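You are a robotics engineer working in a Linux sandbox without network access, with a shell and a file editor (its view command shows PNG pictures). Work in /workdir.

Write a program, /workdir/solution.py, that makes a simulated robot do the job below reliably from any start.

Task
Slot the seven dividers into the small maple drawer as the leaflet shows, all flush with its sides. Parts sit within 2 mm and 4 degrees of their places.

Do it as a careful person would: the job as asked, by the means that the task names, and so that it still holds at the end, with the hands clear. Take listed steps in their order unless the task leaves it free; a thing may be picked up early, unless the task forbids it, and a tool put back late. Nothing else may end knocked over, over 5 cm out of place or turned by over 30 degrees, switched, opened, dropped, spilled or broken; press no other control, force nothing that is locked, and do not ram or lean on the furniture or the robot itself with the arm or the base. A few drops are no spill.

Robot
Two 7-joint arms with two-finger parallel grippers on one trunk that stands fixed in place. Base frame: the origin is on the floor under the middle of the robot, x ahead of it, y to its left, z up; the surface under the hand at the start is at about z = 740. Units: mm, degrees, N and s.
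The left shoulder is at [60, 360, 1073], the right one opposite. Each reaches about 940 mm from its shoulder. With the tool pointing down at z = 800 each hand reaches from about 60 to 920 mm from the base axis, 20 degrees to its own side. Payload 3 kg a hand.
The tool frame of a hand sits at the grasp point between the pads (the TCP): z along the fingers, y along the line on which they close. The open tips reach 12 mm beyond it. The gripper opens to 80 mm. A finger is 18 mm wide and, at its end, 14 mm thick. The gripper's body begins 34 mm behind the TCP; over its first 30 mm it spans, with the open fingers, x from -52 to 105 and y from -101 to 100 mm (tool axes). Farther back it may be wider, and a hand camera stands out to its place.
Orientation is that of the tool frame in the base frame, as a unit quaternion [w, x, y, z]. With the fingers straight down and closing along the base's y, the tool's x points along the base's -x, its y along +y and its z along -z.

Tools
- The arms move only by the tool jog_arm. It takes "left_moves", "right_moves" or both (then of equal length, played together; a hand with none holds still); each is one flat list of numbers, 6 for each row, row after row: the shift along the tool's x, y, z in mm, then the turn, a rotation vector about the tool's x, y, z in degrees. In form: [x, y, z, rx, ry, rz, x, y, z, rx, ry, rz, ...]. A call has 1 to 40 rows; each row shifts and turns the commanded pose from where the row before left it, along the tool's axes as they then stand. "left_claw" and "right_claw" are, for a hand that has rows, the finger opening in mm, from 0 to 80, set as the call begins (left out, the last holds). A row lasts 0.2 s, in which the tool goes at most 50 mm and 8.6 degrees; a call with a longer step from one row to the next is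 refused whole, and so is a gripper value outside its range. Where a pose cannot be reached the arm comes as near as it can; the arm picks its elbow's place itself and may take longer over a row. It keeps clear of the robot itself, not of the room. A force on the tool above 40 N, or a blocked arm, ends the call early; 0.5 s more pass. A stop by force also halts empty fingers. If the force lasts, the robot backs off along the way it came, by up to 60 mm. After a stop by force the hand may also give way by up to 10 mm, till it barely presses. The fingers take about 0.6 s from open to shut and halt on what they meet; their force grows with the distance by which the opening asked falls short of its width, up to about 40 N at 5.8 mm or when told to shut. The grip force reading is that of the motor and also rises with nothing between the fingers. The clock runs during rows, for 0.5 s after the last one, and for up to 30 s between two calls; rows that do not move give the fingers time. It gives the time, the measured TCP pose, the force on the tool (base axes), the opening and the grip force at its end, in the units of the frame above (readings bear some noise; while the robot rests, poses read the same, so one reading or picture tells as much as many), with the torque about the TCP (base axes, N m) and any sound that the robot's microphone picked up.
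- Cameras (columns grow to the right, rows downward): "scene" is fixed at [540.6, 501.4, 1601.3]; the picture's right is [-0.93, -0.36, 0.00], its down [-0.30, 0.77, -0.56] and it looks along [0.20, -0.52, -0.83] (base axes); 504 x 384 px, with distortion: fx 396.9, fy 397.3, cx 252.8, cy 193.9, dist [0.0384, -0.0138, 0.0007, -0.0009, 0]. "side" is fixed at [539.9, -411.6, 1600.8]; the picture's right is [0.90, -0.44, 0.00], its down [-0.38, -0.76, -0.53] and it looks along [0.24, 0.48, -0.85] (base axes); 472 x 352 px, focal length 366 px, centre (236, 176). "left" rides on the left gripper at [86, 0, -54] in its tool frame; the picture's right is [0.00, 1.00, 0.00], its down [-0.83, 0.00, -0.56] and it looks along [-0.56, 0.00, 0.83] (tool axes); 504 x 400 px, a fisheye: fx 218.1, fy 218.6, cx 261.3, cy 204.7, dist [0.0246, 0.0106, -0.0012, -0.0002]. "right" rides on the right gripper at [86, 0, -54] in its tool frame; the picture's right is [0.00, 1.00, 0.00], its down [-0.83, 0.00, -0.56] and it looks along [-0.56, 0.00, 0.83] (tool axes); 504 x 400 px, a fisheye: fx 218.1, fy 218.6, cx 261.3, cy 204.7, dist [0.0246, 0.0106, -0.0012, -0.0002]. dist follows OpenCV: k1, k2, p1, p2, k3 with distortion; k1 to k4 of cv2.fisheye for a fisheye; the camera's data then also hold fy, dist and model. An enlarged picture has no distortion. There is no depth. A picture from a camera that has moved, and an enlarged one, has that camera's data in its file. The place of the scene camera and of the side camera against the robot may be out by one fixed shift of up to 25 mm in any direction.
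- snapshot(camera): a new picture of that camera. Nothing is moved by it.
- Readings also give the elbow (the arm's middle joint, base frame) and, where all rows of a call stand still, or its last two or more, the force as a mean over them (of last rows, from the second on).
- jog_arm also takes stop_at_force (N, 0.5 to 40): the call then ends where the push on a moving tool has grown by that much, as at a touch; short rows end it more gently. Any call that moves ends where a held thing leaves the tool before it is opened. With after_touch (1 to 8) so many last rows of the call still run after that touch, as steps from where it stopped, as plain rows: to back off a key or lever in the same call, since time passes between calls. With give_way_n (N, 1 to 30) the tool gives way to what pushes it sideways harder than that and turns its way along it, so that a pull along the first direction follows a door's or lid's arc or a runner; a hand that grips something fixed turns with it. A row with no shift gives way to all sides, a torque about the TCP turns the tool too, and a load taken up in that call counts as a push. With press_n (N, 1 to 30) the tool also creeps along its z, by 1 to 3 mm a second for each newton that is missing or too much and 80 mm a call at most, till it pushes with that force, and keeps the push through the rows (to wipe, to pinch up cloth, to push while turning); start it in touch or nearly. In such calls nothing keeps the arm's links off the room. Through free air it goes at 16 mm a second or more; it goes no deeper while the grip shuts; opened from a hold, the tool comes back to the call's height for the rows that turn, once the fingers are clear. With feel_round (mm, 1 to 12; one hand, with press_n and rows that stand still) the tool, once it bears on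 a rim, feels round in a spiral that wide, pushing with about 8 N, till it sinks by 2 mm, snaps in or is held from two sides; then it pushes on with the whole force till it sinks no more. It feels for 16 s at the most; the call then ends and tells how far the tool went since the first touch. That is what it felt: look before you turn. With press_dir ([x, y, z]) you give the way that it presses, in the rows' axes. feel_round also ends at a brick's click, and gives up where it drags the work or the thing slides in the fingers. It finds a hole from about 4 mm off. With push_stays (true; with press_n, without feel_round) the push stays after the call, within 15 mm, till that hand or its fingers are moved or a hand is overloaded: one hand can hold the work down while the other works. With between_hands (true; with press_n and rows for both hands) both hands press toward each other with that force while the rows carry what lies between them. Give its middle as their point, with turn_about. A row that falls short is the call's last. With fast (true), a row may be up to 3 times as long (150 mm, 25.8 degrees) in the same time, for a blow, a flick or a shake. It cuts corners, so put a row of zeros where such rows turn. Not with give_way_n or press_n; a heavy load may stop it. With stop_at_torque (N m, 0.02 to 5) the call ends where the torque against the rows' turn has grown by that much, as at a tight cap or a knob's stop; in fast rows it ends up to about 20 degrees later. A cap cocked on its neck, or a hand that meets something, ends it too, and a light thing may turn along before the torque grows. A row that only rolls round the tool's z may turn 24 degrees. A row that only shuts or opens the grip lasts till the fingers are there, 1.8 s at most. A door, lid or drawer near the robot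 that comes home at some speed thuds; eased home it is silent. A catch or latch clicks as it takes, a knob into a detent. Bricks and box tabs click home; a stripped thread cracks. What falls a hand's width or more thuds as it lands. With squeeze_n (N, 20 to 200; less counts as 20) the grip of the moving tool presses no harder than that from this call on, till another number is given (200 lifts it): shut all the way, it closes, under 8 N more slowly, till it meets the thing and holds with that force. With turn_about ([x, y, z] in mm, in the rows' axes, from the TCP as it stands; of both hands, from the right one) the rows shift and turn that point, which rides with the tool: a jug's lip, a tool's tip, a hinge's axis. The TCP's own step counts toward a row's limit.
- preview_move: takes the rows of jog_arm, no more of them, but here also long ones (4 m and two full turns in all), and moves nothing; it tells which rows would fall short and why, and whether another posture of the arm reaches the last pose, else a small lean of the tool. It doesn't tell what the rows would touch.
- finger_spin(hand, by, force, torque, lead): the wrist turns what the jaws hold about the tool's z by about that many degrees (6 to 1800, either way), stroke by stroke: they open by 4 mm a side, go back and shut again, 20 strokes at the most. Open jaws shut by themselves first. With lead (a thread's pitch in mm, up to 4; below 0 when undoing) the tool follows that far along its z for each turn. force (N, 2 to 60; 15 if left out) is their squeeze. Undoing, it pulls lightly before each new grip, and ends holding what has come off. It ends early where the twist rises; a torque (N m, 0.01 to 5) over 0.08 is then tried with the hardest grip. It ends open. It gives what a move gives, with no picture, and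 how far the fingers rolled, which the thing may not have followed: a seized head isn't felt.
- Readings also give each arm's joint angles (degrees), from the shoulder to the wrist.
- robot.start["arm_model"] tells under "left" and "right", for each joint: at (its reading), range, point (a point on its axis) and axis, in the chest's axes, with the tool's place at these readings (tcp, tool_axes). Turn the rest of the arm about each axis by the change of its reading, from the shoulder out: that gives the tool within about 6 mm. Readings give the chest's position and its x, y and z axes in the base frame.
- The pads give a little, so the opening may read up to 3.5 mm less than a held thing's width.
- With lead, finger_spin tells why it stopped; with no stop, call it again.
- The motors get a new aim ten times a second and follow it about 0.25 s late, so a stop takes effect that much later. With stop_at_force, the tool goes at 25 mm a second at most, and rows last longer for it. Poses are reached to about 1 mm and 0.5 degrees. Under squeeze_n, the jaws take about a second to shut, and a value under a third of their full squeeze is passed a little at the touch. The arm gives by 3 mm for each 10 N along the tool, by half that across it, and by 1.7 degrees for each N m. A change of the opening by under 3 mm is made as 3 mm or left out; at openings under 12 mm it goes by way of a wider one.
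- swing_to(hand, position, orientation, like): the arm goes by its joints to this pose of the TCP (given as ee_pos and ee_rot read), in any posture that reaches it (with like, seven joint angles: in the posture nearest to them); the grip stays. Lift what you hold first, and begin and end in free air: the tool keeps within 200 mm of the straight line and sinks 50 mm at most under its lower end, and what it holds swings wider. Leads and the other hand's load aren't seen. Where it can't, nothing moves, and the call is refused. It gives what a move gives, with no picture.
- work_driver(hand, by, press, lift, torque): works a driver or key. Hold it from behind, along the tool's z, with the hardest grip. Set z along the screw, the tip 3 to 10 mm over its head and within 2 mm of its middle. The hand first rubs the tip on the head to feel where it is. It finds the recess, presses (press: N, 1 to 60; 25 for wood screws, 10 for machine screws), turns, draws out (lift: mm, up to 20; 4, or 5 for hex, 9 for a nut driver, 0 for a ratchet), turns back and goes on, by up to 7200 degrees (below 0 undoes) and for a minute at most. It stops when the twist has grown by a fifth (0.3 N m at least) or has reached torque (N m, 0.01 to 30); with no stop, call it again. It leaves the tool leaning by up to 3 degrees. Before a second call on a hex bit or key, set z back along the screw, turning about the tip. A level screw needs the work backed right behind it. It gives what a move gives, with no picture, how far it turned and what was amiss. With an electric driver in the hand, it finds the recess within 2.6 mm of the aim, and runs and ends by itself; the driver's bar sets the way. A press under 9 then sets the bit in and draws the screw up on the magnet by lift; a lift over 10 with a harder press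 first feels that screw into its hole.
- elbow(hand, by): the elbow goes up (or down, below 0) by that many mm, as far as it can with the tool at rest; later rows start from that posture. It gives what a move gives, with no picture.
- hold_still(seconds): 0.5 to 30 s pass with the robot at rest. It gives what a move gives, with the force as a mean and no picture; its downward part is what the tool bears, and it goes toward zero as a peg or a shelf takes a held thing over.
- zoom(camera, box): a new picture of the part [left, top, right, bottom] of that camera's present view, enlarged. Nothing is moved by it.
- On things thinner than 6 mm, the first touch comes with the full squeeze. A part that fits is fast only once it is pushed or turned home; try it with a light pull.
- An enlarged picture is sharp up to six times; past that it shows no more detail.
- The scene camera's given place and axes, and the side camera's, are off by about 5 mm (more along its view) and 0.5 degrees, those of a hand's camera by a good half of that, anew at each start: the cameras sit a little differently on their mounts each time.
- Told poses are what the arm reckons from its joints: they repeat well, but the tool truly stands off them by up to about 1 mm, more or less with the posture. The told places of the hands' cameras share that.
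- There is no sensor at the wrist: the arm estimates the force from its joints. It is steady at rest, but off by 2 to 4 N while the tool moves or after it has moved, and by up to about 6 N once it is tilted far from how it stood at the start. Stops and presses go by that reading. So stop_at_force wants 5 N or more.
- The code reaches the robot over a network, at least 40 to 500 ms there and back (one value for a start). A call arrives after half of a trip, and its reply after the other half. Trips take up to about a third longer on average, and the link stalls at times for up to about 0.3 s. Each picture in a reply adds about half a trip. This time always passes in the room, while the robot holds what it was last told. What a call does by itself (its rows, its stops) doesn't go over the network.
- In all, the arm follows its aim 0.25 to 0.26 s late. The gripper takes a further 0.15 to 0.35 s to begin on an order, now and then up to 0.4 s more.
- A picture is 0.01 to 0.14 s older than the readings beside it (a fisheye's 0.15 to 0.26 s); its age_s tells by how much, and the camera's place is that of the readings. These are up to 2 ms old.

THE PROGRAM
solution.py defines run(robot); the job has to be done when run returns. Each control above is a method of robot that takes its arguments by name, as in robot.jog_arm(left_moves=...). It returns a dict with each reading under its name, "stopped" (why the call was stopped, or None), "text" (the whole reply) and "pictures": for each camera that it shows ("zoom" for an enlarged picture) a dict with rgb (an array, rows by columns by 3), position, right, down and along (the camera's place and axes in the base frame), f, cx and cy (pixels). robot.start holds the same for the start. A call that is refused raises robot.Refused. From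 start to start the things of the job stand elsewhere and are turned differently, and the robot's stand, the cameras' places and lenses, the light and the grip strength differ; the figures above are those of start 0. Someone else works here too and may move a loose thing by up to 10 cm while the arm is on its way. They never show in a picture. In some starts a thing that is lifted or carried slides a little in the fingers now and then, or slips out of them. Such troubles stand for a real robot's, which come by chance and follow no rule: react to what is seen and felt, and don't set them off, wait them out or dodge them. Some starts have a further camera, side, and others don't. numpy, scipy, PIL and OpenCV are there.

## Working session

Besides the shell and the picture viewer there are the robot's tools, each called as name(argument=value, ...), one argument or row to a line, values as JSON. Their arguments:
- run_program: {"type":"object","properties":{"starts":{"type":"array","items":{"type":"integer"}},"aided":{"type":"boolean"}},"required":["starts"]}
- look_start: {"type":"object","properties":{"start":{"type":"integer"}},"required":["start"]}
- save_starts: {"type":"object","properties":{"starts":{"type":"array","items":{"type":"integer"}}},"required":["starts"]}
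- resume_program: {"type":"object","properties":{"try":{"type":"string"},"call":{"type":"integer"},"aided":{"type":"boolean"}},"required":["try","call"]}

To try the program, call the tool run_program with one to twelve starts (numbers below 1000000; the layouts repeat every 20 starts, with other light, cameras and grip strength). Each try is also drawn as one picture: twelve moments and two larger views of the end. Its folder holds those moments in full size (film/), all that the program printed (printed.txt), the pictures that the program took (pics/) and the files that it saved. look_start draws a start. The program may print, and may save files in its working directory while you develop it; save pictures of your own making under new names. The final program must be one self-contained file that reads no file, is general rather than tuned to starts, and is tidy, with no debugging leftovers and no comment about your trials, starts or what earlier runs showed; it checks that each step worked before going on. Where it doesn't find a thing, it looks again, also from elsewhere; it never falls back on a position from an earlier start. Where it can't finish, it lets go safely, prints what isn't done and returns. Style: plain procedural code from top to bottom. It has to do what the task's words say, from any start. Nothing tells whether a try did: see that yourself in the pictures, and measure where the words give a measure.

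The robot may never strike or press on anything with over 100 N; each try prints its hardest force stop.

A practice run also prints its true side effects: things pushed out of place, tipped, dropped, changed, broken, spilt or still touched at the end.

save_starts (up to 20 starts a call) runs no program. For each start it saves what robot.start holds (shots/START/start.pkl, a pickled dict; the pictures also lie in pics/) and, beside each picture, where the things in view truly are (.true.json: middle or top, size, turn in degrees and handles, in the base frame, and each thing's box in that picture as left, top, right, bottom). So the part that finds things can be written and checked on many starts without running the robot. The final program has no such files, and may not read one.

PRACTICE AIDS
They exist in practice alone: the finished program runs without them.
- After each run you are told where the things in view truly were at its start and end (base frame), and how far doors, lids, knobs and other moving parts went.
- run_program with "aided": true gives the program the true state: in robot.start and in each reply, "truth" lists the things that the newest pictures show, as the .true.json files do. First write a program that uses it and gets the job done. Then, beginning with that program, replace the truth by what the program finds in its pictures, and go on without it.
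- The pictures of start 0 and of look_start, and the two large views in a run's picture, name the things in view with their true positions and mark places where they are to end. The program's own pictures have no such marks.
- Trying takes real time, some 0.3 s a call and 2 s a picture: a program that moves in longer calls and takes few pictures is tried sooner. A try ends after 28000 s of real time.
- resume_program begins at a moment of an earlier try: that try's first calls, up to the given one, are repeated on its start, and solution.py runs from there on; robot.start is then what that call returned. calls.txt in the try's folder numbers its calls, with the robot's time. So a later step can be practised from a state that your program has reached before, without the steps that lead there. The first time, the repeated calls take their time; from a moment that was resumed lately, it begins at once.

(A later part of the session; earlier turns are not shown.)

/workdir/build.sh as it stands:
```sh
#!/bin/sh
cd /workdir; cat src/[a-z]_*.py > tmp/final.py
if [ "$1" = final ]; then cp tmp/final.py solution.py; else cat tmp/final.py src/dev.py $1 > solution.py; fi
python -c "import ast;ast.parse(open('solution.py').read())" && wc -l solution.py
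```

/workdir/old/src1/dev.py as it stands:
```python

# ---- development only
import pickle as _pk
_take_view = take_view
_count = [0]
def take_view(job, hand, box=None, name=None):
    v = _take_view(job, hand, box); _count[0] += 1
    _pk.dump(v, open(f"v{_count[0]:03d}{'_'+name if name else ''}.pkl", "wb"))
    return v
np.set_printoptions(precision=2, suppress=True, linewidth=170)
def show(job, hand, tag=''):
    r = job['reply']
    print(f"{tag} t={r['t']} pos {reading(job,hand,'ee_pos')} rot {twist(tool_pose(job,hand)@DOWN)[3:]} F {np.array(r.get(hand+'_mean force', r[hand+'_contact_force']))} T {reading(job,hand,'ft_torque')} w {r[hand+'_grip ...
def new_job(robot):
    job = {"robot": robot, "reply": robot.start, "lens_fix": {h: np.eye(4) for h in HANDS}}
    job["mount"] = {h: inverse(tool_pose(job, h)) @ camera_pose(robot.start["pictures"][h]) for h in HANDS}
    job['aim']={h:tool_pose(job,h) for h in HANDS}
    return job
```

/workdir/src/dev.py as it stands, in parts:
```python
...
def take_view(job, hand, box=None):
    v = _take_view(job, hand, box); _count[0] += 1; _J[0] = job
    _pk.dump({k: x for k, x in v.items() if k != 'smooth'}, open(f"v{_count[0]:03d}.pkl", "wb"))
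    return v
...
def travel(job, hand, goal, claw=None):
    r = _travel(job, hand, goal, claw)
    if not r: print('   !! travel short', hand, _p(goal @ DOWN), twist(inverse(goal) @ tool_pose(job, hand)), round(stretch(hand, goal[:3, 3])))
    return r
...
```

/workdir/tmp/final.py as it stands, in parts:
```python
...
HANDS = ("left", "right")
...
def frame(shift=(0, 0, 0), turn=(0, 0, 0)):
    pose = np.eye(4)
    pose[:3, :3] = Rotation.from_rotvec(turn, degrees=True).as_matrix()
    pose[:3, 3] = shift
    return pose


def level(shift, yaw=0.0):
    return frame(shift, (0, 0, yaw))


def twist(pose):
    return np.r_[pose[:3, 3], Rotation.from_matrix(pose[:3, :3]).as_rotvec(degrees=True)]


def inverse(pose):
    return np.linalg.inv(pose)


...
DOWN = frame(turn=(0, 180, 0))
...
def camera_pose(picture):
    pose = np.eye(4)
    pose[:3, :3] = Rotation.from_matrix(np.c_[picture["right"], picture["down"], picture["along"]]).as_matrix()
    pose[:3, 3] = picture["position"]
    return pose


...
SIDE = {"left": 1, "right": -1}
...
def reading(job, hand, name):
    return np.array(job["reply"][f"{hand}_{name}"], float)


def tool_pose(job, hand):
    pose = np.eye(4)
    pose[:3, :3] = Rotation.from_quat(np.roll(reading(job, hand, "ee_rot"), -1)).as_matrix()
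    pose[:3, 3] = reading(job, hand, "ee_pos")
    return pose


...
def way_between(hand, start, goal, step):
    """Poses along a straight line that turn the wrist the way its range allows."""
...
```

```bash
cd /workdir && cat src/e_plan.py src/f_work.py
```

```text
# ---------------------------------------------------------------- reach, and drawing the drawer near

PICK_REACH, SEAT_REACH, ARM_REACH = 785.0, 762.0, 790.0


def near_side(drawer):
    """The quarter turn of the drawer's frame whose -x side faces the robot."""
    return -90 * round(heading(drawer["pose"]) / 90)


def pull_direction(job):
    """The way toward the robot on which the drawer keeps clear of the boards."""
    drawer = job["drawer"]
    outline = carry(drawer["pose"], drawer["shape"]["points"][drawer["shape"]["points"][:, 2] == -RIM_OVER_TABLE])
    options = []
    for turn in range(-12, 13, 2):
        way = -level((0, 0, 0), heading(drawer["pose"]) + near_side(drawer) + turn)[:3, 0]
        swept = np.concatenate([outline + s * way for s in range(20, 181, 20)])
        room = min((abs(carry(inverse(board["pose"]), swept)[:, :2]) - (137.5, 82.5)).max(1).min() for board in job["boards"])
        options.append((min(room, 12) - 0.3 * abs(turn), way))
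    return max(options, key=lambda option: option[0])[1]


def pull_needed(hand, spot, way):
    return next((s for s in range(0, 300, 5) if stretch(hand, spot + s * way) <= SEAT_REACH), 300)


def plan(job):
    """For each seat that is still empty, in the leaflet's order: a hand, a divider, and how far to pull the drawer."""
    drawer, way, steps = job["drawer"], pull_direction(job), []

    def cheapest(source, seat):
        board, part = source
        start, goal = (board["pose"] @ seat_pose(part[1]))[:3, 3], (drawer["pose"] @ seat_pose(seat))[:3, 3]
        options = []
        for hand in HANDS:
            pull = pull_needed(hand, goal, way)
            cost = pull + 20 * max(0, stretch(hand, start) - PICK_REACH) + 0.1 * (stretch(hand, start) + stretch(hand, goal))
            options.append({"hand": hand, "board": board, "part": part, "seat": seat, "pull": pull, "cost": cost})
        return min(options, key=lambda option: option["cost"])

    for kind, seats in LEAFLET:
        empty = [seat for seat in seats if (kind, seat) not in drawer["parts"]]
        sources = [(board, part) for board in job["boards"] for part in board["parts"] if part[0] == kind]
        orders = [[cheapest(*pair) for pair in zip(order, empty)] for order in itertools.permutations(sources)]
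        steps += min(orders, key=lambda order: sum(step["cost"] ** 2 for step in order))
    return steps


def shove(job, hand, contact, claw, shift):
    """Slide the drawer by shift with the sides of the fingers, set down at contact (x, y, z, yaw in its frame)."""
    drawer = job["drawer"]
    take_turn(job, hand)
    for _ in range(3):
        start = upright(drawer["pose"]) @ level(contact[:3], contact[3]) @ DOWN
        travel(job, hand, raised(start, 70), claw=claw)
        if not (recognise(job, take_view(job, hand), drawer) or look_for(job, hand, drawer)):
            return False
        before, start = drawer["pose"][:3, 3], upright(drawer["pose"]) @ level(contact[:3], contact[3]) @ DOWN
        if np.linalg.norm(job["aim"][hand][:3, 3] - raised(start, 70)[:3, 3]) < 10:
            break
    else:
        return False
    way = shift / np.linalg.norm(shift)
    move(job, hand, raised(start, 42))
    if not move(job, hand, start, step=5, stop_at_force=10):
        move(job, hand, frame(shift + 7 * way) @ start, step=5, stop_at_force=30)
        drawer["pose"] = frame(job["aim"][hand][:3, 3] - start[:3, 3] - 7 * way) @ drawer["pose"]
        move(job, hand, frame(-6 * way) @ job["aim"][hand])
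    travel(job, hand, raised(job["aim"][hand], 100))
    if not (recognise(job, take_view(job, hand), drawer) or look_for(job, hand, drawer)):
        return False
    job["pulled"] = job["pulled"] + (drawer["pose"][:3, 3] - before) * (1, 1, 0)
    return np.linalg.norm(drawer["pose"][:3, 3] - before - shift) < 20


def nearer_hand(job):
    return min(HANDS, key=lambda hand: stretch(hand, job["drawer"]["pose"][:3, 3]))


def draw_near(job, hand, distance):
    """Pull the drawer toward the robot with the shut fingers inside its near wall, in line with its weight."""
    turn = near_side(job["drawer"]) % 360
    contact = {0: (-103, 0), 90: (-25, -97), 180: (103, 0), 270: (-25, 97)}[turn]
    return shove(job, hand, (*contact, -3, turn), 0, pull_direction(job) * distance)


def push_back(job):
    """Push the drawer back to just short of where it stood, with the open fingers outside its near wall."""
    for _ in range(3):
        distance, turn = np.linalg.norm(job["pulled"]), near_side(job["drawer"]) % 360
        if distance < 30:
            return True
        contact = {0: (-192, 0, 14), 90: (-25, -143, -3), 180: (149, 0, -3), 270: (-25, 143, -3)}[turn]
        shove(job, nearer_hand(job), (*contact, turn), 46, -job["pulled"] * (distance - 12) / distance)
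    return np.linalg.norm(job["pulled"]) < 45


# ---------------------------------------------------------------- taking and slotting a divider

GRIP_DEPTH, ROLL = 6.0, 5.0
SLIDES = (0, -2.5, -5, -8, 2.5)


def refill(thing, parts):
    thing.update(holder(thing["kind"], parts, thing["pose"]))


def holding(job, hand):
    return 6 < reading(job, hand, "grip_width") < 12


def hand_turns(job, step):
    """Half turns (0 or 180) of the hand against the divider and of the divider against its seat."""
    hand, (kind, rack_seat) = step["hand"], step["part"]
    ends = step["board"]["pose"] @ seat_pose(rack_seat), job["drawer"]["pose"] @ seat_pose(step["seat"])

    def cost(turns):
        poses = ends[0] @ level((0, 0, 0), turns[0]), ends[1] @ level((0, 0, 0), sum(turns))
        return sum(10 * max(0, abs(wrist_turn(hand, pose @ DOWN)) - 140) + abs(wrist_turn(hand, pose @ DOWN))
                   + max(0, abs(heading(pose)) - 110) for pose in poses)

    return min(itertools.product((0, 180), (0,) if kind == "long" else (0, 180)), key=cost)


def grasp_pose(hand, pose, turn):
    """The middle of the top edge, or a little nearer where the arm is at its limit."""
    pose = upright(pose)
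    nearer = np.clip(stretch(hand, pose[:3, 3]) - 775, 0, 14) * np.sign(pose[:2, 0] @ (SHOULDER[hand] - pose[:2, 3]))
    return pose @ level((nearer, 0, -GRIP_DEPTH), turn) @ DOWN


def take(job, step, turn):
    """Lift the step's divider out of its board. Returns it, or None."""
    hand, board, (kind, seat) = step["hand"], step["board"], step["part"]
    above = raised(grasp_pose(hand, board["pose"] @ seat_pose(seat), turn), 58)
    travel(job, hand, above, claw=36)
    view = take_view(job, hand)
    if not recognise(job, view, board):
        look_for(job, hand, board)
        return None
    part = divider(kind, board["pose"] @ seat_pose(seat))
    if np.linalg.norm(raised(grasp_pose(hand, part["pose"], turn), 58)[:3, 3] - above[:3, 3]) > 12:
        return None
    rest = [other for other in board["parts"] if other != step["part"]]
    ends = carry(upright(view["tool"] @ DOWN), [[-min(HALF_LENGTH[kind], 100), 0, -52], [HALF_LENGTH[kind], 0, -52]])
    fit([view, close_up(job, view, ends, 12)], [part, holder("board", rest, board["pose"]), job["drawer"]], [STANDING], FINE)
    if part["match"] < 0.5:
        look_for(job, hand, board)
        return None
    grasp = grasp_pose(hand, part["pose"], turn)
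    move(job, hand, raised(grasp, 28))
    if not move(job, hand, grasp, grasp, step=5, stop_at_force=10):
        set_grip(job, hand, 0)
    if not holding(job, hand):
        set_grip(job, hand, 30)
        travel(job, hand, above)
        return None
    sits = inverse(tool_pose(job, hand) @ DOWN) @ part["pose"]
    pitch = twist(sits @ level((0, 0, 0), -turn))[4]
    part["grip"] = frame((sits[0, 3], 0, sits[2, 3]), (0, pitch, 0)) @ level((0, 0, 0), turn)
    move(job, hand, raised(grasp, 22), step=6)
    refill(board, rest)
    return part


def held_at(part, place, along, first_y, second_y, first_z, second_z, roll):
    """The tool pose that puts the two lower corners so far (mm) beside their grooves and over the rim."""
    half = HALF_LENGTH[part["kind"]]
    yaw, pitch = np.degrees(np.array([second_y - first_y, first_z - second_z]) / (2 * half))
    corner = place @ level((along - half, first_y, first_z), yaw) @ frame(turn=(0, pitch, 0)) @ frame(turn=(roll, 0, 0))
    return corner @ frame((half, 0, HEIGHT)) @ inverse(part["grip"]) @ DOWN


def guide(job, hand, part, seat, stages, force):
    """Lead a held divider through stages, each a number of rows and the figures of held_at."""
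    place = job["drawer"]["pose"] @ seat
    poses = way_between(hand, job["aim"][hand], held_at(part, place, *stages[0][1:]), 5)
    for (_, *start), (rows, *end) in zip(stages, stages[1:]):
        poses += [held_at(part, place, *spot) for spot in np.linspace(start, end, rows + 1)[1:]]
    jog(job, hand, poses + poses[-1:], stop_at_force=force)


def check_held(job, hand, part, slides=(0,)):
    """Look at the held divider and the drawer. Returns the heights of its lower corners over the rim, or None."""
    if not holding(job, hand):
        return None
    view = take_view(job, hand)
    part["pose"] = view["tool"] @ DOWN @ part["grip"]
    if not recognise(job, view, job["drawer"], held=[part]):
        return None
    views = [view, close_up(job, view, carry(view["tool"], [[-36, 0, -6], [58, 0, -6]]), 14)]
    if not find_in_hand(views, part, [job["drawer"]], slides):
        return None
    half = HALF_LENGTH[part["kind"]]
    return carry(inverse(job["drawer"]["pose"]) @ part["pose"], [[-half, 0, -HEIGHT], [half, 0, -HEIGHT]])[:, 2]


def lean(job, hand, seat):
    """The sense of a roll about the seat's length that leans the hand toward its shoulder."""
    place = job["drawer"]["pose"] @ seat
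    return 1 if place[:2, 1] @ (place[:2, 3] - SHOULDER[hand]) > 0 else -1


def enter(job, hand, part, seat, effort):
    """Bring first one end and then the other into its groove. Returns the corners' heights, or None.

    The divider is rolled a little, so that the lower edge of a corner dips into the groove well off its middle
    and is caught by the groove's wall as the corner slides across.
    """
    sense, short = lean(job, hand, seat), part["kind"] == "short"
    start, end = sense * (np.array([1.6, -2.4]) + np.array([0.4, -0.4]) * min(effort, 4))
    along, tilt, roll = (1.7, 2.4, 1.1)[effort % 3], 7 if short else 9, sense * ROLL
    dip = 0.8 if short else 1
    stages = [(0, along, start, start, 2.5), (4, along, start, start, -1.8 * dip), (8, along + 0.2, end, end, -3 * dip),
              (4, along, end / 2, end / 2, -4.6), (3, 1.1, 0, 0, -5)]
    guide(job, hand, part, seat, [(*stage, stage[-1] + tilt, roll) for stage in stages], 18)
    heights = check_held(job, hand, part)
    if heights is None or heights[0] > -2.5:
        return None
    push = (-1.1, -1.7, -0.6)[effort % 3]
    guide(job, hand, part, seat,
          [(0, 0.6, 0, 0, -5, 2.5, roll), (3, push, 0, start, -5, 2, roll), (4, push, 0, start, -5, -1.8 * dip, roll),
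           (8, push - 0.2, 0, end, -5, -3 * dip, roll), (4, push / 2, 0, end / 2, -6, -5, roll / 2),
           (3, 0, 0, 0, -7, -7, 0)], 18)
    heights = check_held(job, hand, part)
    return None if heights is None or heights.max() > -3.5 else heights


def lower(job, hand, part, seat, heights):
    """Slide an entered divider down to the floor, wiggling it where the slots meet or it sticks. True if it is down."""
    for effort in range(5):
        depth = -heights.mean()
        at_lap = part["kind"] in ("long", "cross down") and depth < LAP_DEPTH + 2
        start = max(depth - 2, 5) if effort else depth
        catch = LAP_DEPTH - 1 if at_lap and (depth > LAP_DEPTH - 3 or not effort) else start
        stages = [(0, 0, 0, 0, -start), (int(abs(catch - start) / 4) + 1, 0, 0, 0, -catch)]
        for turns in np.arange(1, 25) / 8 if at_lap or effort else []:
            size, angle = (0.9 + 0.3 * effort) * min(1, 3 * turns, 9 - 3 * turns), 2 * np.pi * turns
            stages.append((1, size * np.cos(angle), size * np.sin(angle * 7 / 6), size * np.sin(angle * 5 / 6),
                           -min(catch + 2.5 * turns ** 0.6, HEIGHT + 1)))
        stages += [(int((HEIGHT + stages[-1][-1]) / 2.5) + 2, 0, 0, 0, -HEIGHT - 2), (2, 0, 0, 0, -HEIGHT - 2)]
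        guide(job, hand, part, seat, [(*stage, stage[-1], 0) for stage in stages], 14 + 3 * effort)
        heights = check_held(job, hand, part)
        if heights is None or heights.max() > -2:
            return False
        if heights.mean() < 1.3 - HEIGHT:
            return True
    return False


def slot_in(job, hand, part, seat):
    """Carry a held divider to its seat and slide it home. True if it is down."""
    drawer, effort = job["drawer"], 0

    def hover():
        return held_at(part, upright(drawer["pose"]) @ seat, 2, 0, 0, 28, 36, lean(job, hand, seat) * ROLL)

    for _ in range(12):
        goal = hover()
        if not holding(job, hand):
            break
        if stretch(hand, goal[:3, 3]) > ARM_REACH:
            draw_near(job, HANDS[1 - HANDS.index(hand)], pull_needed(hand, goal[:3, 3], pull_direction(job)) + 10)
            take_turn(job, hand)
            continue
        travel(job, hand, goal)
        if check_held(job, hand, part, SLIDES) is None:
            if not (holding(job, hand) and look_for(job, hand, drawer, part)):
                return False
        elif np.linalg.norm(hover()[:3, 3] - goal[:3, 3]) < 8:
            heights = enter(job, hand, part, seat, effort)
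            if heights is not None and lower(job, hand, part, seat, heights):
                return True
            effort += 1
            if holding(job, hand):
                draw_out(job, hand, goal[2, 3])
    return False


def draw_out(job, hand, height):
    here = job["aim"][hand]
    move(job, hand, raised(here, max(0, height - here[2, 3])), step=5)


def let_go(job, hand):
    set_grip(job, hand, 24)
    travel(job, hand, raised(job["aim"][hand], 70))


def run(robot):
    job = {"robot": robot, "reply": robot.start, "table": 740.0, "working": "right", "pulled": np.zeros(3), "holders": []}
    job["aim"] = {hand: tool_pose(job, hand) for hand in HANDS}
    job["mount"] = {hand: inverse(job["aim"][hand]) @ camera_pose(robot.start["pictures"][hand]) for hand in HANDS}
    job["lens"], job["boards"] = dict(job["mount"]), []
    for hand in HANDS:
        take_turn(job, hand)
        job["drawer"] = calibrate(job, hand)
        if job["drawer"] is None:
            print("Not done: the drawer was not found.")
            return
        x, y, z = job["drawer"]["pose"][:3, 3]
        job["table"] = z - RIM_OVER_TABLE
        parts = [(kind, (along, across, 0)) for kind, along, across in RACKS[hand]]
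        job["boards"].append(holder("board", parts, level((x, y + 270 * SIDE[hand], job["table"] + RACK_OVER_TABLE))))
        job["holders"] = [job["drawer"]] + job["boards"]
        if not look_for(job, hand, job["boards"][-1]):
            print(f"Not done: the {hand} board of dividers was not found.")
            return
    for _ in range(20):
        steps = plan(job)
        if not steps:
            break
        step, hand = steps[0], steps[0]["hand"]
        if step["pull"] > 15:
            draw_near(job, nearer_hand(job), max(later["pull"] for later in steps) + 5)
            continue
        take_turn(job, hand)
        turns = hand_turns(job, step)
        part = take(job, step, turns[0])
        if part is None:
            continue
        part["grip"] = part["grip"] @ level((0, 0, 0), turns[1])
        if not slot_in(job, hand, part, seat_pose(step["seat"])):
            if not survey(job, hand, part, step):
                print("Not done:", part["kind"])
                return
        let_go(job, hand)
        refill(job["drawer"], job["drawer"]["parts"] + [(part["kind"], step["seat"])])
        look_aside(job, hand, step)
    push_back(job)
    park(job, job["working"])
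```

```bash
cd /workdir && cat src/dev.py src/x6.py src/x7.py off.py vm.py truth.py t_hand.py t_plan.py t_table.py; ls runs/012_start29 | head -80
```

```text
# ---- development only
import pickle as _pk, time as _time
np.set_printoptions(precision=2, suppress=True, linewidth=200)
_count = [0]; _J = [None]
_take_view = take_view
def take_view(job, hand, box=None):
    v = _take_view(job, hand, box); _count[0] += 1; _J[0] = job
    _pk.dump({k: x for k, x in v.items() if k != 'smooth'}, open(f"v{_count[0]:03d}.pkl", "wb"))
    return v
def _p(pose): return twist(upright(pose))[[0, 1, 2, 5]]
_calls = [0]
_jog = jog
def jog(job, hand, poses, claw=None, **o):
    r = _jog(job, hand, poses, claw, **o)
    if r: print(f"   !! t={job['reply']['t']} {hand} {r[:150]} F {reading(job,hand,'contact_force')} w {reading(job,hand,'grip_width')} at {reading(job,hand,'ee_pos')}")
    return r
_travel = travel
def travel(job, hand, goal, claw=None):
    r = _travel(job, hand, goal, claw)
    if not r: print('   !! travel short', hand, _p(goal @ DOWN), twist(inverse(goal) @ tool_pose(job, hand)), round(stretch(hand, goal[:3, 3])))
    return r
_best_fit = best_fit; _last = {}
def best_fit(view, thing, poses, others, spread):
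    r = _best_fit(view, thing, poses, others, spread); _last.update(r, n=len(poses))
    if spread is LOOSE: print(f"   v{_count[0]} sight {r['match']:.2f}/{r['seen']} {_p(r['pose'])}")
    return r
_recognise = recognise
def recognise(job, view, thing, radius=130, held=()):
    old = thing['pose']; r = _recognise(job, view, thing, radius, held); d = twist(inverse(upright(old)) @ upright(_last['pose']))
    _last['text'] = f"{thing['kind']} {_last['match']:.2f}/{_last['seen']}{' searched' if _last['n']>1 else ''} d {d[[0,1,2,5]]}"
    if not held or not r or abs(d).max() > 4: print(f"   v{_count[0]} t={job['reply']['t']} {view['hand']} {'' if r else '!! NOT '}seen {_last['text']} at {_p(_last['pose'])}{' !! MOVED' if abs(d).max()>8 else ''}")
    return r
_calibrate = calibrate
def calibrate(job, hand):
    r = _calibrate(job, hand)
    print('calibrate', hand, twist(inverse(job['mount'][hand]) @ job['lens'][hand]), r and (_p(r['pose']), round(r['match'], 2)))
    return r
_fit = fit; _fits = []
def fit(views, things, spreads, reaches, shifts=()):
    r = _fit(views, things, spreads, reaches, shifts); _fits.append(things[0]); del _fits[:-400]
    if spreads[0] is STANDING: print(f"   v{_count[0]} standing {things[0]['kind']} {things[0]['match']:.2f}/{things[0]['seen']} {r[0]}")
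    return r
_find_in_hand = find_in_hand
def find_in_hand(views, part, others, slides):
    g = part['grip']; del _fits[:]; r = _find_in_hand(views, part, others, slides); b = max(_fits, key=lambda t: t['score'])
    _pk.dump((part['kind'], g, part['grip'], slides, [(o['kind'], o['parts'], o['pose']) for o in others]), open(f"h{_count[0]:03d}.pkl", "wb"))
    t = twist(part['grip'] @ level((0, 0, 0), 180 * (part['grip'][0, 0] < 0)))
    part['text'] = f"grip {t[[0,1,2,4,5]]} m {b['match']:.2f} s {b['score']:.2f}{' !! SLID' if np.linalg.norm((part['grip']-g)[:3,3])>1 else ''}"
    return r
_seat = [None]
_check_held = check_held
def check_held(job, hand, part, slides=(0,)):
    r = _check_held(job, hand, part, slides); place = job['drawer']['pose'] @ _seat[0]; L = HALF_LENGTH[part['kind']]
    e = carry(inverse(place) @ part['pose'], [[-L, 0, -55], [L, 0, -55]])
    print(f"   {'H' if len(slides)>1 else ' '} v{_count[0]} t={job['reply']['t']} {'!! FAIL ' if r is None else ''}x {e[:,0].mean():.1f} y {e[:,1].round(1)} z {e[:,2].round(1)} F {(place[:3,:3].T@reading(job,hand,'contact_force')).round(1)} | {part.get('text')} | {_last.get('text')} | miss {twist(inverse(job['aim'][hand])@tool_pose(job,hand)).round(1)}")
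    return r
_slot_in = slot_in
def slot_in(job, hand, part, seat):
    _seat[0] = seat
    return _slot_in(job, hand, part, seat)
_take = take
def take(job, step, turn):
    print(f"== t={job['reply']['t']} {step['hand']} {step['part']} -> {step['seat']} turn {turn} pull {step['pull']} cpu {_time.process_time():.0f}")
    r = _take(job, step, turn)
    print('   taken' if r else '   !! not taken', reading(job, step['hand'], 'grip_width'), reading(job, step['hand'], 'grip_force'), r and twist(r['grip']))
    return r
_shove = shove
def shove(job, hand, contact, claw, shift):
    print('== shove', hand, contact, shift); r = _shove(job, hand, contact, claw, shift); print('   shoved', r, job['pulled'], _p(job['drawer']['pose']))
    return r
_enter = enter; _stats = {'enter': 0, 'entered': 0}
def enter(job, hand, part, seat, effort):
    r = _enter(job, hand, part, seat, effort); _stats['enter'] += 1; _stats['entered'] += r is not None
    if r is None: print('   !! entry failed', part['kind'], effort)
    return r
_run = run
def run(robot):
    t = _time.time()
    try: _run(robot)
    finally:
        for c in ('scene',): robot.snapshot(camera=c)
        print('#' * 2600); print('stats', _stats, 'real', round(_time.time() - t), 'cpu', round(_time.process_time()))
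def _dump(job, name, **more): _pk.dump({**{k: v for k, v in job.items() if k not in ('robot', 'reply')}, **more}, open(f"{name}{_count[0]:03d}.pkl", "wb"))
_enter6 = enter; _held_at = held_at; _err = np.zeros(6); _rng = np.random.default_rng(1)
def held_at(part, place, *spot): return _held_at(part, place, *(np.array(spot, float) + _err))
def enter(job, hand, part, seat, effort):
    if effort == 0:
        for k in range(3):
            top = job['aim'][hand].copy(); e = _rng.uniform(-1, 1, 5) * [.5, .9, .9, .5, .5]
            if part['kind'] == 'short': e[2] = e[1]; e[4] = e[3]
            _err[:5] = e; print('   -- injected', e)
            _enter6(job, hand, part, seat, 0); _err[:] = 0
            draw_out(job, hand, top[2, 3]); travel(job, hand, top); check_held(job, hand, part, SLIDES)
    return _enter6(job, hand, part, seat, effort)
def look_aside(job, hand, step):
    place = job['drawer']['pose'] @ seat_pose(step['seat']); s = lean(job, hand, seat_pose(step['seat']))
    travel(job, hand, frame(-s * 70 * place[:3, 1]) @ job['aim'][hand])
    v = take_view(job, hand); recognise(job, v, job['drawer']); L = HALF_LENGTH[step['part'][0]]
    close_up(job, v, carry(place, [[-L, 0, 0], [L, 0, 0]]), 14); _dump(job, 's', step=step)
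def survey(job, hand, part, step):
    lost = tool_pose(job, hand); print('!! LOST', holding(job, hand), _p(lost @ DOWN), 'seat', _p(job['drawer']['pose'] @ seat_pose(step['seat'])), job['reply']['text'][-300:])
    _stats['lost'] = _stats.get('lost', []) + [(part['kind'], job['reply']['t'], round(lost[2, 3] - job['drawer']['pose'][2, 3]))]
    if holding(job, hand): return False
    _dump(job, 'L', step=step, part=part, lost=lost, hand=hand)
    travel(job, hand, raised(lost, job['table'] + 220 - lost[2, 3]), claw=30)
    x, y = lost[:2, 3]; views = []
    for dx, dy, yaw in ((-150, 0, 0), (-40, 110, 0), (-40, -110, 0), (40, 60, -75), (40, -60, 75)):
        travel(job, hand, level(within_reach(hand, (x + dx, y + dy, job['table'] + 210), 750), yaw) @ DOWN); views.append(take_view(job, hand))
    t = divider(part['kind'], job['drawer']['pose'] @ seat_pose(step['seat']))
    fit(views, [t, job['drawer']], [[.3, .3, 1, .1, .5, .1]], FINE); print('   seated?', t['match'], t['seen'], twist(inverse(job['drawer']['pose'] @ seat_pose(step['seat'])) @ t['pose']))
    if t['match'] < 0.55: park(job, hand)
    return t['match'] > 0.55
import glob
for _f in sorted(glob.glob('/workdir/src/[a-z]_*.py')): exec(open(_f).read())
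import pickle,glob,time,sys
np.set_printoptions(precision=2,suppress=True,linewidth=170)
def load(d,n): 
    v=pickle.load(open(glob.glob(f'{d}/v{n:03d}*.pkl')[0],'rb')); v['smooth']=cv2.GaussianBlur(v['rgb'].astype(np.float32),(0,0),0.6); return v
def overlay(v,things,sc=2):
    im=cv2.resize(v['rgb'][:,:,::-1],None,fx=sc,fy=sc,interpolation=cv2.INTER_CUBIC)
    for t in things:
        P=carry(t['pose'],t['shape']['points']); P=P[in_sight(v,P,things)]
        for u in project(v,carry(inverse(v['eye']),P)): cv2.circle(im,tuple((((u+.5)*sc-.5)*16).astype(int)),14,(255,0,0) if t['kind']=='drawer' else (0,0,255),-1,cv2.LINE_AA,4)
    return im
def sheet(ims,cols,out='/workdir/tmp/a.png'):
    H=max(i.shape[0] for i in ims); W=max(i.shape[1] for i in ims)
    ims=[np.pad(i,((0,H-i.shape[0]),(0,W-i.shape[1]),(0,0))) for i in ims]
    while len(ims)%cols: ims.append(np.zeros_like(ims[0]))
    cv2.imwrite(out,np.vstack([np.hstack(ims[r:r+cols]) for r in range(0,len(ims),cols)]))
import sys,cv2,pickle,glob,numpy as np
# vm.py out cols scale dir n n n ...
out=sys.argv[1]; cols=int(sys.argv[2]); sc=float(sys.argv[3]); d=sys.argv[4]; ims=[]
for n in sys.argv[5:]:
    f=glob.glob(f'{d}/v{int(n):03d}*.pkl')[0]; im=pickle.load(open(f,'rb'))['rgb'][:,:,::-1]
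    im=cv2.resize(im,None,fx=sc,fy=sc,interpolation=cv2.INTER_CUBIC if sc>=1 else cv2.INTER_AREA)
    cv2.putText(im,f.split('/')[-1][:-4],(4,14),0,0.45,(0,0,255),1); ims.append(im)
H=max(i.shape[0] for i in ims); W=max(i.shape[1] for i in ims)
ims=[np.pad(i,((0,H-i.shape[0]),(0,W-i.shape[1]),(0,0))) for i in ims]
while len(ims)%cols: ims.append(np.zeros_like(ims[0]))
cv2.imwrite(out,np.vstack([np.hstack(ims[r:r+cols]) for r in range(0,len(ims),cols)]))
import json,glob,numpy as np
def truth(s):
    th={}
    for f in glob.glob(f'/workdir/shots/{s%20}/pics/*.true.json'):
        for t in json.load(open(f))['things']: th[(t['name'],tuple(t['centre']))]=t
    th=sorted(th.values(),key=lambda t:(-t['centre'][1]))
    d=[t for t in th if 'maple' in t['name']][0]; a=np.radians(d['yaw']+90)
    c=np.array(d['centre'][:2])+21.5*np.array([np.cos(a),np.sin(a)])
    return c,a,[t for t in th if t['name'].endswith('divider')],th
from off import *
import re
d='runs/010_start19'
def find(views, part, others, slides, verbose=True):
    hand_pose, tries = views[0]["tool"] @ DOWN, []
    shape=dict(part['shape'],worth=np.where(part['shape']['ways'][:,1]==1,5.,1.))
    for slide, pitch in itertools.product(slides, (0, -1.5,1.5,-3,3,-5, 5, -7, 7)):
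        trial = dict(kind=part["kind"],shape=shape,pose= hand_pose @ frame((0, 0, slide), (0, pitch, 0)) @ part["grip"])
        fit(views, [trial]+others, [[1.5, 0.3, 1.2, 0.02, 2, 0.2] if slide else [0.15, 0.3, 0.08, 0.02, 2, 0.2]], FINE)
        tries.append(trial)
    tries.sort(key=lambda t:-t['score']); out=[]
    for t in tries:
        g=twist(inverse(hand_pose)@t['pose'])[[0,2,4]]
        if all(abs(g-o[0]).max()>.5 for o in out): out.append((g,t['score'],t['match']))
    print('   ',' | '.join(f"{g} s{s:.2f} m{m:.2f}" for g,s,m in out[:4]))
    return inverse(hand_pose)@tries[0]['pose']
parts=[];seq=[('cross up',(51,0,90),(-.37,5.33,.22),[16,17,19,20,22,23,25,26,28,29,30,32,33,35,36,37,38]),('long',(0,45,0),(.42,6.06,.12),[43,44,45,46]),('long',(0,-45,0),(-.34,6.21,0),[51,52,53,54]),('cross down',(-51,0,90),(-.33,5.73,0),[59,60,61,62]),('short',(0,82.25,90),(-.24,6.32,-.31),[67,68,69,71,72,73,74]),('short',(0,-82.25,90),(.27,6.36,.08),[79,80,81,82,83,84,86,87,88,90,91,92,93,94]),('short',(88.25,0,0),(-.48,5.67,0),[99,100,101,102,103])]
pose=level((625,-9.5,803.5),1.4)
for kind,seat,g,ns in seq:
    print(kind); part=divider(kind,np.eye(4)); part['grip']=frame((g[0],0,g[1]),(0,g[2],0))
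    for n in ns:
        v=load(d,n); V=[v]
        if v.get('model')!='fisheye': V=[load(d,n-1),v]
        part['pose']=V[0]['tool']@DOWN@part['grip']; dr=holder('drawer',parts,pose); fit(V[:1],[dr,part],[RESTING],WIDE); pose=upright(dr['pose'])
        print(n,len(V),end=''); 
        if len(V)>1: find(V,part,[dr],(0,-2.5,-5,2.5)); print('    ',end='')
        part['grip']=find(V,part,[dr],(0,))
    parts=parts+[(kind,seat)]
from off import *
from truth import truth
for s in range(20):
    c,a,dv,th=truth(s); job={'drawer':holder('drawer',[],level((*c,804),np.degrees(a)))}
    b=[t for t in th if 'board' in t['name']]
    if len(b)<2: continue
    job['boards']=[holder('board',[(k,(x,y,0)) for k,x,y in RACKS[h]],level((*t['centre'][:2],801),t['yaw']+90)) for h,t in zip(HANDS,b)]
    st=plan(job); w=pull_direction(job)
    print(s,round(np.degrees(np.arctan2(-w[1],-w[0]))-np.degrees(a)),[(x['hand'][0],x['pull'],round(stretch(x['hand'],(x['board']['pose']@seat_pose(x['part'][1]))[:3,3])),hand_turns(job,x)) for x in st])
v=load('runs/006_start19',14); z=load('runs/006_start19',16)
part=divider('cross up',np.eye(4)); part['grip']=frame((-.5,-.4,5.6)); t=time.time(); print(find_in_hand([v,z],part),twist(part['grip']),time.time()-t)
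from off import *
from truth import truth
ims=[]
for s in range(20):
    st=pickle.load(open(f'shots/{s}/start.pkl','rb')); p=st['pictures']['scene']
    xs=np.arange(1300,100,-4.); ys=np.arange(800,-800,-4.)
    P=np.stack(np.meshgrid(xs,ys,[740.],indexing='ij'),-1)[:,:,0]
    u=project(dict(p,model=None),carry(inverse(camera_pose(p)),P)).astype(np.float32)
    im=cv2.remap(np.ascontiguousarray(p['rgb'][:,:,::-1]),u[...,0],u[...,1],cv2.INTER_LINEAR)
    c,a,dv,th=truth(s)
    for t in th:
        if 'board' in t['name']:
            sd=1 if 'left' in t['name'] else -1
            for dx in (-125,125): 
                q=(t['centre'][0]+dx,t['centre'][1]+sd*135); cv2.circle(im,(int((800-q[1])/4),int((1300-q[0])/4)),3,(0,0,255),-1)
    cv2.line(im,(0,int(900/4)),(400,int(900/4)),(255,0,0),1)
    cv2.putText(im,str(s),(4,16),0,.6,(0,255,0),2); ims.append(im)
sheet(ims,5); print(hasattr(cv2,'createLineSegmentDetector'),cv2.__version__)
for s in range(20):
    c,a,dv,th=truth(s)
    for t in th:
        if 'leaf' in t['name']: print(s,np.array(t['centre'][:2])-c,t['size'],t['yaw'])
print({t['name'] for s in range(20) for t in truth(s)[3]})
L014.pkl
calls.txt
film
film.png
pics
printed.txt
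solution.py
v001.pkl
v002.pkl
v003.pkl
v004.pkl
v005.pkl
v006.pkl
v007.pkl
v008.pkl
v009.pkl
v010.pkl
v011.pkl
v012.pkl
v013.pkl
v014.pkl
v015.pkl
v016.pkl
v017.pkl
v018.pkl
v019.pkl
```

View /workdir/start0/pics/000_scene.png

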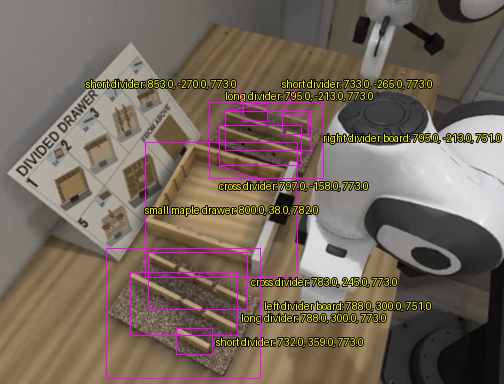

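```bash
cd /workdir && python vm.py tmp/a.png 3 1 runs/012_start29 15 16 17 18 19 && grep -v '^#' runs/012_start29/printed.txt | cut -c1-420 | tail -12; for s in 30 32; do grep -n '!!' runs/012_start$s/printed.txt | cut -c1-330; done; grep -h '!!' runs/012_start28/printed.txt | cut -c1-250 | head -30
```

```text
   taken 8.9 27.9 [ 0.24  0.    6.26  0.   -0.18  0.  ]
   !! t=84.2 left stopped in row 19 (left hand): the held thing left the tool; the commanded pose is now the measured one F [ 0.6 -1.1 -0.2] w 0.0 at [753.7  42.6 908.6]
   !! travel short left [755.47  36.21 883.23 -98.24] [  7.01  -0.47 -25.26   0.25   0.2   -2.56] 767
   H v14 t=84.2 !! FAIL x 218.6 y [213.8 -18.6] z [-56.7 -56.4] F [-1.  -0.8 -0.2] | None | board 0.83/422 d [-0.22  0.08  0.32 -0.01] | miss [ 0.  0.  0.  0. -0. -0.]
!! LOST False [753.7   42.6  908.6  -95.67] seat [759.6   35.07 802.68  81.75] ow: [4.1, -368.1, 1394.9]
left joints allow a turn about the tool's z of: [160.0, -200.0]
chest position: [0.1, -0.0, 1073.1]
chest axes: [[1.0, -0.0001, 0.0], [0.0001, 1.0, 0.0], [0.0, 0.0, 1.0]]
stopped in row 19 (left hand): the held thing left the tool; the commanded pose is now the measured one
   seated? 0.10432330827067669 1064 [ 0.21  0.13  0.43 -0.01 -0.25  0.02]
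Not done: cross up
stats {'enter': 0, 'entered': 0, 'lost': [('cross up', 84.2, 106)]} real 121 cpu 15
7:   v6 t=30.8 left seen board 0.70/645 searched d [-45.64 -19.09   0.84   3.71] at [731.97 308.99 800.35   3.71] !! MOVED
14:   v12 t=64.5 right seen board 0.71/638 searched d [-52.23  24.69   0.86  -0.22] at [ 725.73 -187.22  800.64   -0.22] !! MOVED
50:   !! t=264.9 right stopped in row 4 (right hand): the held thing left the tool; the commanded pose is now the measured one F [-0.2  0.1 -0.6] w 0.0 at [ 725.8 -131.4  903.2]
51:   !! travel short right [548.72  58.36 883.46  89.9 ] [ 188.67 -179.01  -10.62   -2.12    5.37   89.86] 643
52:   H v52 t=264.9 !! FAIL x -189.5 y [ -55.8 -290.8] z [-57.7 -57.4] F [ 0.1  0.2 -0.6] | None | board 0.84/315 d [-0.06  0.   -0.49  0.05] | miss [ 0.  0.  0. -0.  0. -0.]
53:!! LOST False [ 725.8  -131.4   903.2    -0.11] seat [553.    57.87 802.59  89.9 ] , -292.1, 1272.1]
7:   v6 t=29.3 left seen board 0.74/629 searched d [22.66 15.49  1.21  6.06] at [690.96 370.15 801.3    6.06] !! MOVED
24:   v22 t=109.1 right seen board 0.74/668 searched d [26.97 21.02  0.81 -0.23] at [ 695.95 -165.62  801.56   -0.23] !! MOVED
47:   !! t=233.1 left stopped in row 4 (left hand): the held thing left the tool; the commanded pose is now the measured one F [ 0.1  0.1 -1.1] w 0.0 at [690.  370.6 895.9]
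48:   !! travel short left [ 665.23  133.28  884.69 -176.09] [  40.53 -233.09  -32.97    3.38   -7.69  177.62] 646
49:   H v48 t=233.1 !! FAIL x -41.5 y [-235.  -244.6] z [-57.9 -57.9] F [-0.1 -0.1 -1.1] | None | board 0.84/288 d [-0.09  0.07 -0.73 -0.  ] | miss [ 0.  0.  0. -0.  0. -0.]
50:!! LOST False [690.   370.6  895.9    6.19] seat [ 665.65  129.02  803.81 -176.09] .7, 1391.9]
   v6 t=30.2 left seen board 0.74/627 searched d [43.47  7.06  0.69 -0.01] at [795.27 214.18 800.57  -0.01] !! MOVED
   v22 t=113.6 right seen board 0.80/667 searched d [29.05 24.82  0.82 -1.09] at [ 781.4  -307.98  799.33   -1.09] !! MOVED
   H v64 t=315.0 x 5.7 y [ 2.  -0.5] z [17.2 26.4] F [ 0.5 -0.2 -2. ] | grip [ 3.44  0.58 -4.5  -0.21 -0.43] m 0.85 s 0.49 !! SLID | drawer 0.82/1281 d [-0.98  0.27  0.02  0.01] | miss [-0.2  0.3  0.1  0.2 -0.   0.1]
   H v66 t=318.9 x 0.1 y [ 0.4 -0.1] z [25.4 34.1] F [ 0.2 -0.4 -1.2] | grip [ 1.54  0.54 -6.24 -0.12 -0.47] m 0.92 s 0.59 !! SLID | drawer 0.81/1345 d [ 0.14 -0.05 -0.07 -0.02] | miss [ 0.2  0.   0.4  0.1 -0.2  0. ]
   !! entry failed cross down 0
   !! entry failed cross down 1
   !! entry failed cross down 2
   !! entry failed cross down 3
   !! entry failed cross down 4
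   !! entry failed cross down 5
   !! entry failed cross down 6
   !! entry failed cross down 7
   H v102 t=436.1 x 2.2 y [1.3 1.1] z [23.7 31.8] F [ 0.5  0.3 -0.8] | grip [  1.36   0.58 -10.18  11.89  -0.55] m 0.89 s 0.64 !! SLID | drawer 0.82/1174 d [-0.02 -0.13 -0.1  -0.05] | miss [ 0.4  0.4  0.  -0.2  0.1  0.2]
   !! entry failed cross down 8
   !! entry failed cross down 9
   !! entry failed cross down 10
!! LOST True [635.7  -23.6  898.6   -0.73] seat [640.56 -17.33 802.22   0.15] width: 8.4
```

View /workdir/tmp/a.png

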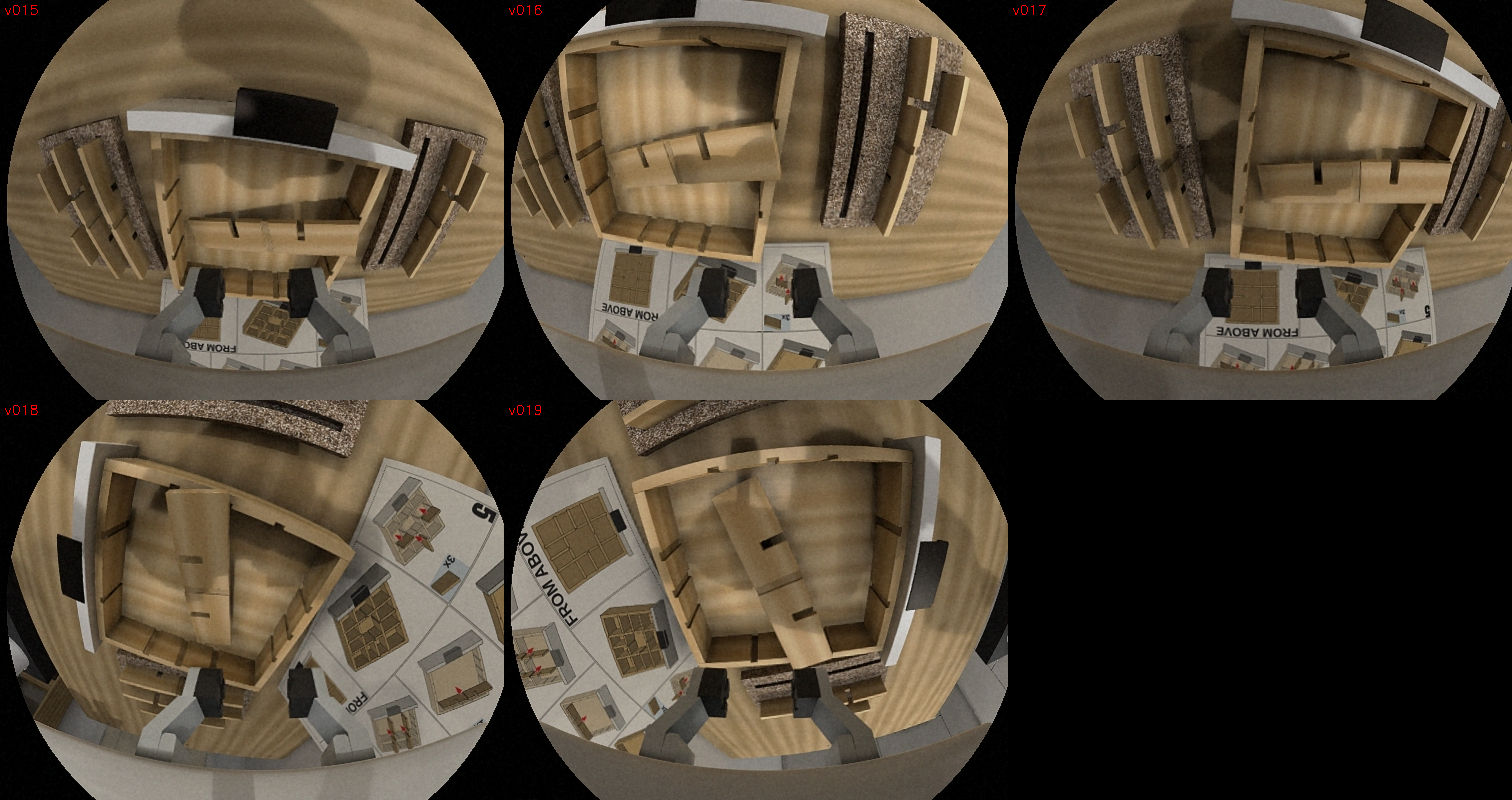

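```bash
cd /workdir && cat > src/x8.py <<'EOF'
def run(robot):
    job = {"robot": robot, "reply": robot.start, "table": 740.0, "working": "right", "pulled": np.zeros(3), "holders": []}
    job["aim"] = {hand: tool_pose(job, hand) for hand in HANDS}
    job["mount"] = {hand: inverse(job["aim"][hand]) @ camera_pose(robot.start["pictures"][hand]) for hand in HANDS}
    job["lens"], job["boards"] = dict(job["mount"]), []
    def pose(hand, at, tilt, yaw): return frame(at, (-SIDE[hand] * tilt, 0, 0)) @ level((0, 0, 0), yaw) @ DOWN
    def prev(hand, goal, n):
        poses = way_between(hand, job['aim'][hand], goal, n); aim = job['aim'][hand]; rows = []
        for p in poses: rows += twist(inverse(aim) @ p).round(2).tolist(); aim = p
        r = robot.preview_move(**{hand + '_moves': rows}); print('   preview', len(poses), [k for k in r], r['text'][:700])
    # right hand alone, seen by the left camera from several sides
    travel(job, 'right', pose('right', (520, -40, 1000), 45, 0), claw=55); print(reading(job, 'right', 'joint angles'))
    for at, tilt, yaw in (((520, 140, 1020), 80, 0), ((400, 120, 1050), 60, 0), ((660, 100, 1050), 60, 170), ((520, 120, 1050), 45, 90)):
        travel(job, 'left', pose('left', at, tilt, yaw), claw=30); print(reading(job, 'left', 'joint angles')); take_view(job, 'left')
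    robot.zoom(camera='scene', box=[250, 60, 504, 300])
    # long hand-over: right camera toward the robot, left camera away
    travel(job, 'left', pose('left', (720, 100, 1060), 45, 170)); travel(job, 'left', pose('left', (720, -40, 1000), 45, 179)); print(reading(job, 'left', 'joint angles'))
    take_view(job, 'left'); robot.zoom(camera='scene', box=[200, 60, 454, 300])
    prev('left', pose('left', (540, -40, 1000), 45, 179), 5)
    # short hand-over
    travel(job, 'left', pose('left', (720, 140, 1060), 45, 170)); travel(job, 'left', pose('left', (520, 140, 1100), 45, 0))
    travel(job, 'right', pose('right', (520, -40, 1000), 45, 90), claw=70); print(reading(job, 'right', 'joint angles'), tool_pose(job, 'right')[:3, 0])
    travel(job, 'left', pose('left', (520, 60, 1100), 45, 0)); take_view(job, 'left')
    prev('left', pose('left', (520, -40, 1000), 45, 0), 5)
    travel(job, 'left', pose('left', (520, 140, 1100), 45, 0))
    travel(job, 'right', pose('right', (520, -40, 1000), 45, -90), claw=70); print(reading(job, 'right', 'joint angles'), tool_pose(job, 'right')[:3, 0])
    travel(job, 'left', pose('left', (520, 60, 1100), 45, 0)); take_view(job, 'left')
    prev('left', pose('left', (520, -40, 1000), 45, 0), 5)
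    print(job['reply']['text'])
EOF
./build.sh src/x8.py
```

```text
1039 solution.py
```

run_program(
  starts=[19],
)

```text
start 19: the program ran to its end; ended at 71 s after 28 calls; force stops 0; side effects: none; picture: runs/013_start19/film.png
truly, at the start (base frame, mm): small maple drawer middle [603.0, -11.0, 782.0], turned -89.0 degrees; cross divider middle [571.0, 201.0, 773.0], turned -7.0 degrees; long divider middle [578.0, 256.0, 773.0], turned -7.0 degrees; long divider middle [595.0, -265.0, 773.0], turned 0.0 degrees; cross divider middle [595.0, -210.0, 773.0], turned 0.0 degrees; short divider middle [525.0, 318.0, 773.0], turned -7.0 degrees; short divider middle [535.0, -320.0, 773.0], turned 0.0 degrees; short divider middle [655.0, -320.0, 773.0], turned 0.0 degrees; left divider board middle [578.0, 256.0, 751.0], turned -97.0 degrees; right divider board middle [595.0, -265.0, 751.0], turned -90.0 degrees; drawer leaflet middle [873.0, 0.0, 873.0], turned -90.0 degrees
truly, at the end (base frame, mm): small maple drawer middle [603.0, -11.0, 782.0], turned -89.0 degrees; cross divider middle [571.0, 201.0, 773.0], turned -7.0 degrees; long divider middle [578.0, 256.0, 773.0], turned -7.0 degrees; long divider middle [595.0, -265.0, 773.0], turned 0.0 degrees; cross divider middle [595.0, -210.0, 773.0], turned 0.0 degrees; short divider middle [525.0, 318.0, 773.0], turned -7.0 degrees; short divider middle [535.0, -320.0, 773.0], turned 0.0 degrees; short divider middle [655.0, -320.0, 773.0], turned 0.0 degrees; right divider board middle [595.0, -265.0, 751.0], turned -90.0 degrees; drawer leaflet middle [873.0, 0.0, 873.0], turned -90.0 degrees; left divider board middle [578.0, 256.0, 751.0], turned -97.0 degrees
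[ 21.1   2.9   6.6 132.2  66.4  42.7 -23.1]
[ -1.    5.1   5.  137.7  86.6  79.5 -52. ]
[  4.4 -25.5  12.3 157.2  79.9  62.9 -35.1]
[ -40.7   29.8   60.3  111.2   47.    47.1 -208.8]
   !! travel short left [ 520.  120. 1050.   90.] [  9.19 -93.7    2.83 -88.52 -37.14 125.83] 519
[-25.6  35.8  72.9  99.4 -58.6  91.2   0.8]
[ -26.4   84.    87.8   83.1  -54.5   52.6 -135. ]
   preview 38 ['stopped', 'text', 'every row is in reach', 'pictures'] every row is in reach
[  19.5    2.9    8.2  132.2   66.8   42.7 -113.4] [ 0.   -0.7  -0.71]
   preview 30 ['stopped', 'text', 'every row is in reach', 'pictures'] every row is in reach
[ 18.    2.8   9.7 132.2  65.9  42.7  67.4] [0.   0.71 0.7 ]
   preview 30 ['stopped', 'text', 'every row is in reach', 'pictures'] every row is in reach
taken
```

```bash
cd /workdir && python vm.py tmp/a.png 4 0.9 runs/013_start19 1 2 3 4 5 6 7 && ls runs/013_start19/pics | head -30; cut -c1-200 runs/013_start19/calls.txt | head -30
```

```text
000_left.json
000_left.png
000_right.json
000_right.png
000_scene.json
000_scene.png
000_side.json
000_side.png
004_left.json
004_left.png
006_left.json
006_left.png
010_left.json
010_left.png
014_left.json
014_left.png
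015_zoom.json
015_zoom.png
019_left.json
019_left.png
020_zoom.json
020_zoom.png
029_left.json
029_left.png
035_left.json
035_left.png
1 3.1 s jog_arm
2 6.8 s jog_arm
3 7.1 s snapshot
4 9.6 s jog_arm
5 9.8 s snapshot
6 18.9 s jog_arm
7 20.3 s jog_arm
8 20.5 s snapshot
9 27.2 s jog_arm
10 29.3 s jog_arm
11 29.6 s snapshot
12 29.9 s zoom
13 35.6 s jog_arm
14 38.0 s jog_arm
15 38.2 s snapshot
16 38.5 s zoom
17 38.9 s preview_move
18 41.5 s jog_arm
19 50.0 s jog_arm
20 55.6 s jog_arm
21 57.3 s jog_arm
22 57.6 s snapshot
23 57.9 s preview_move
24 60.1 s jog_arm
25 68.5 s jog_arm
26 70.2 s jog_arm
27 70.5 s snapshot
28 70.8 s preview_move
```

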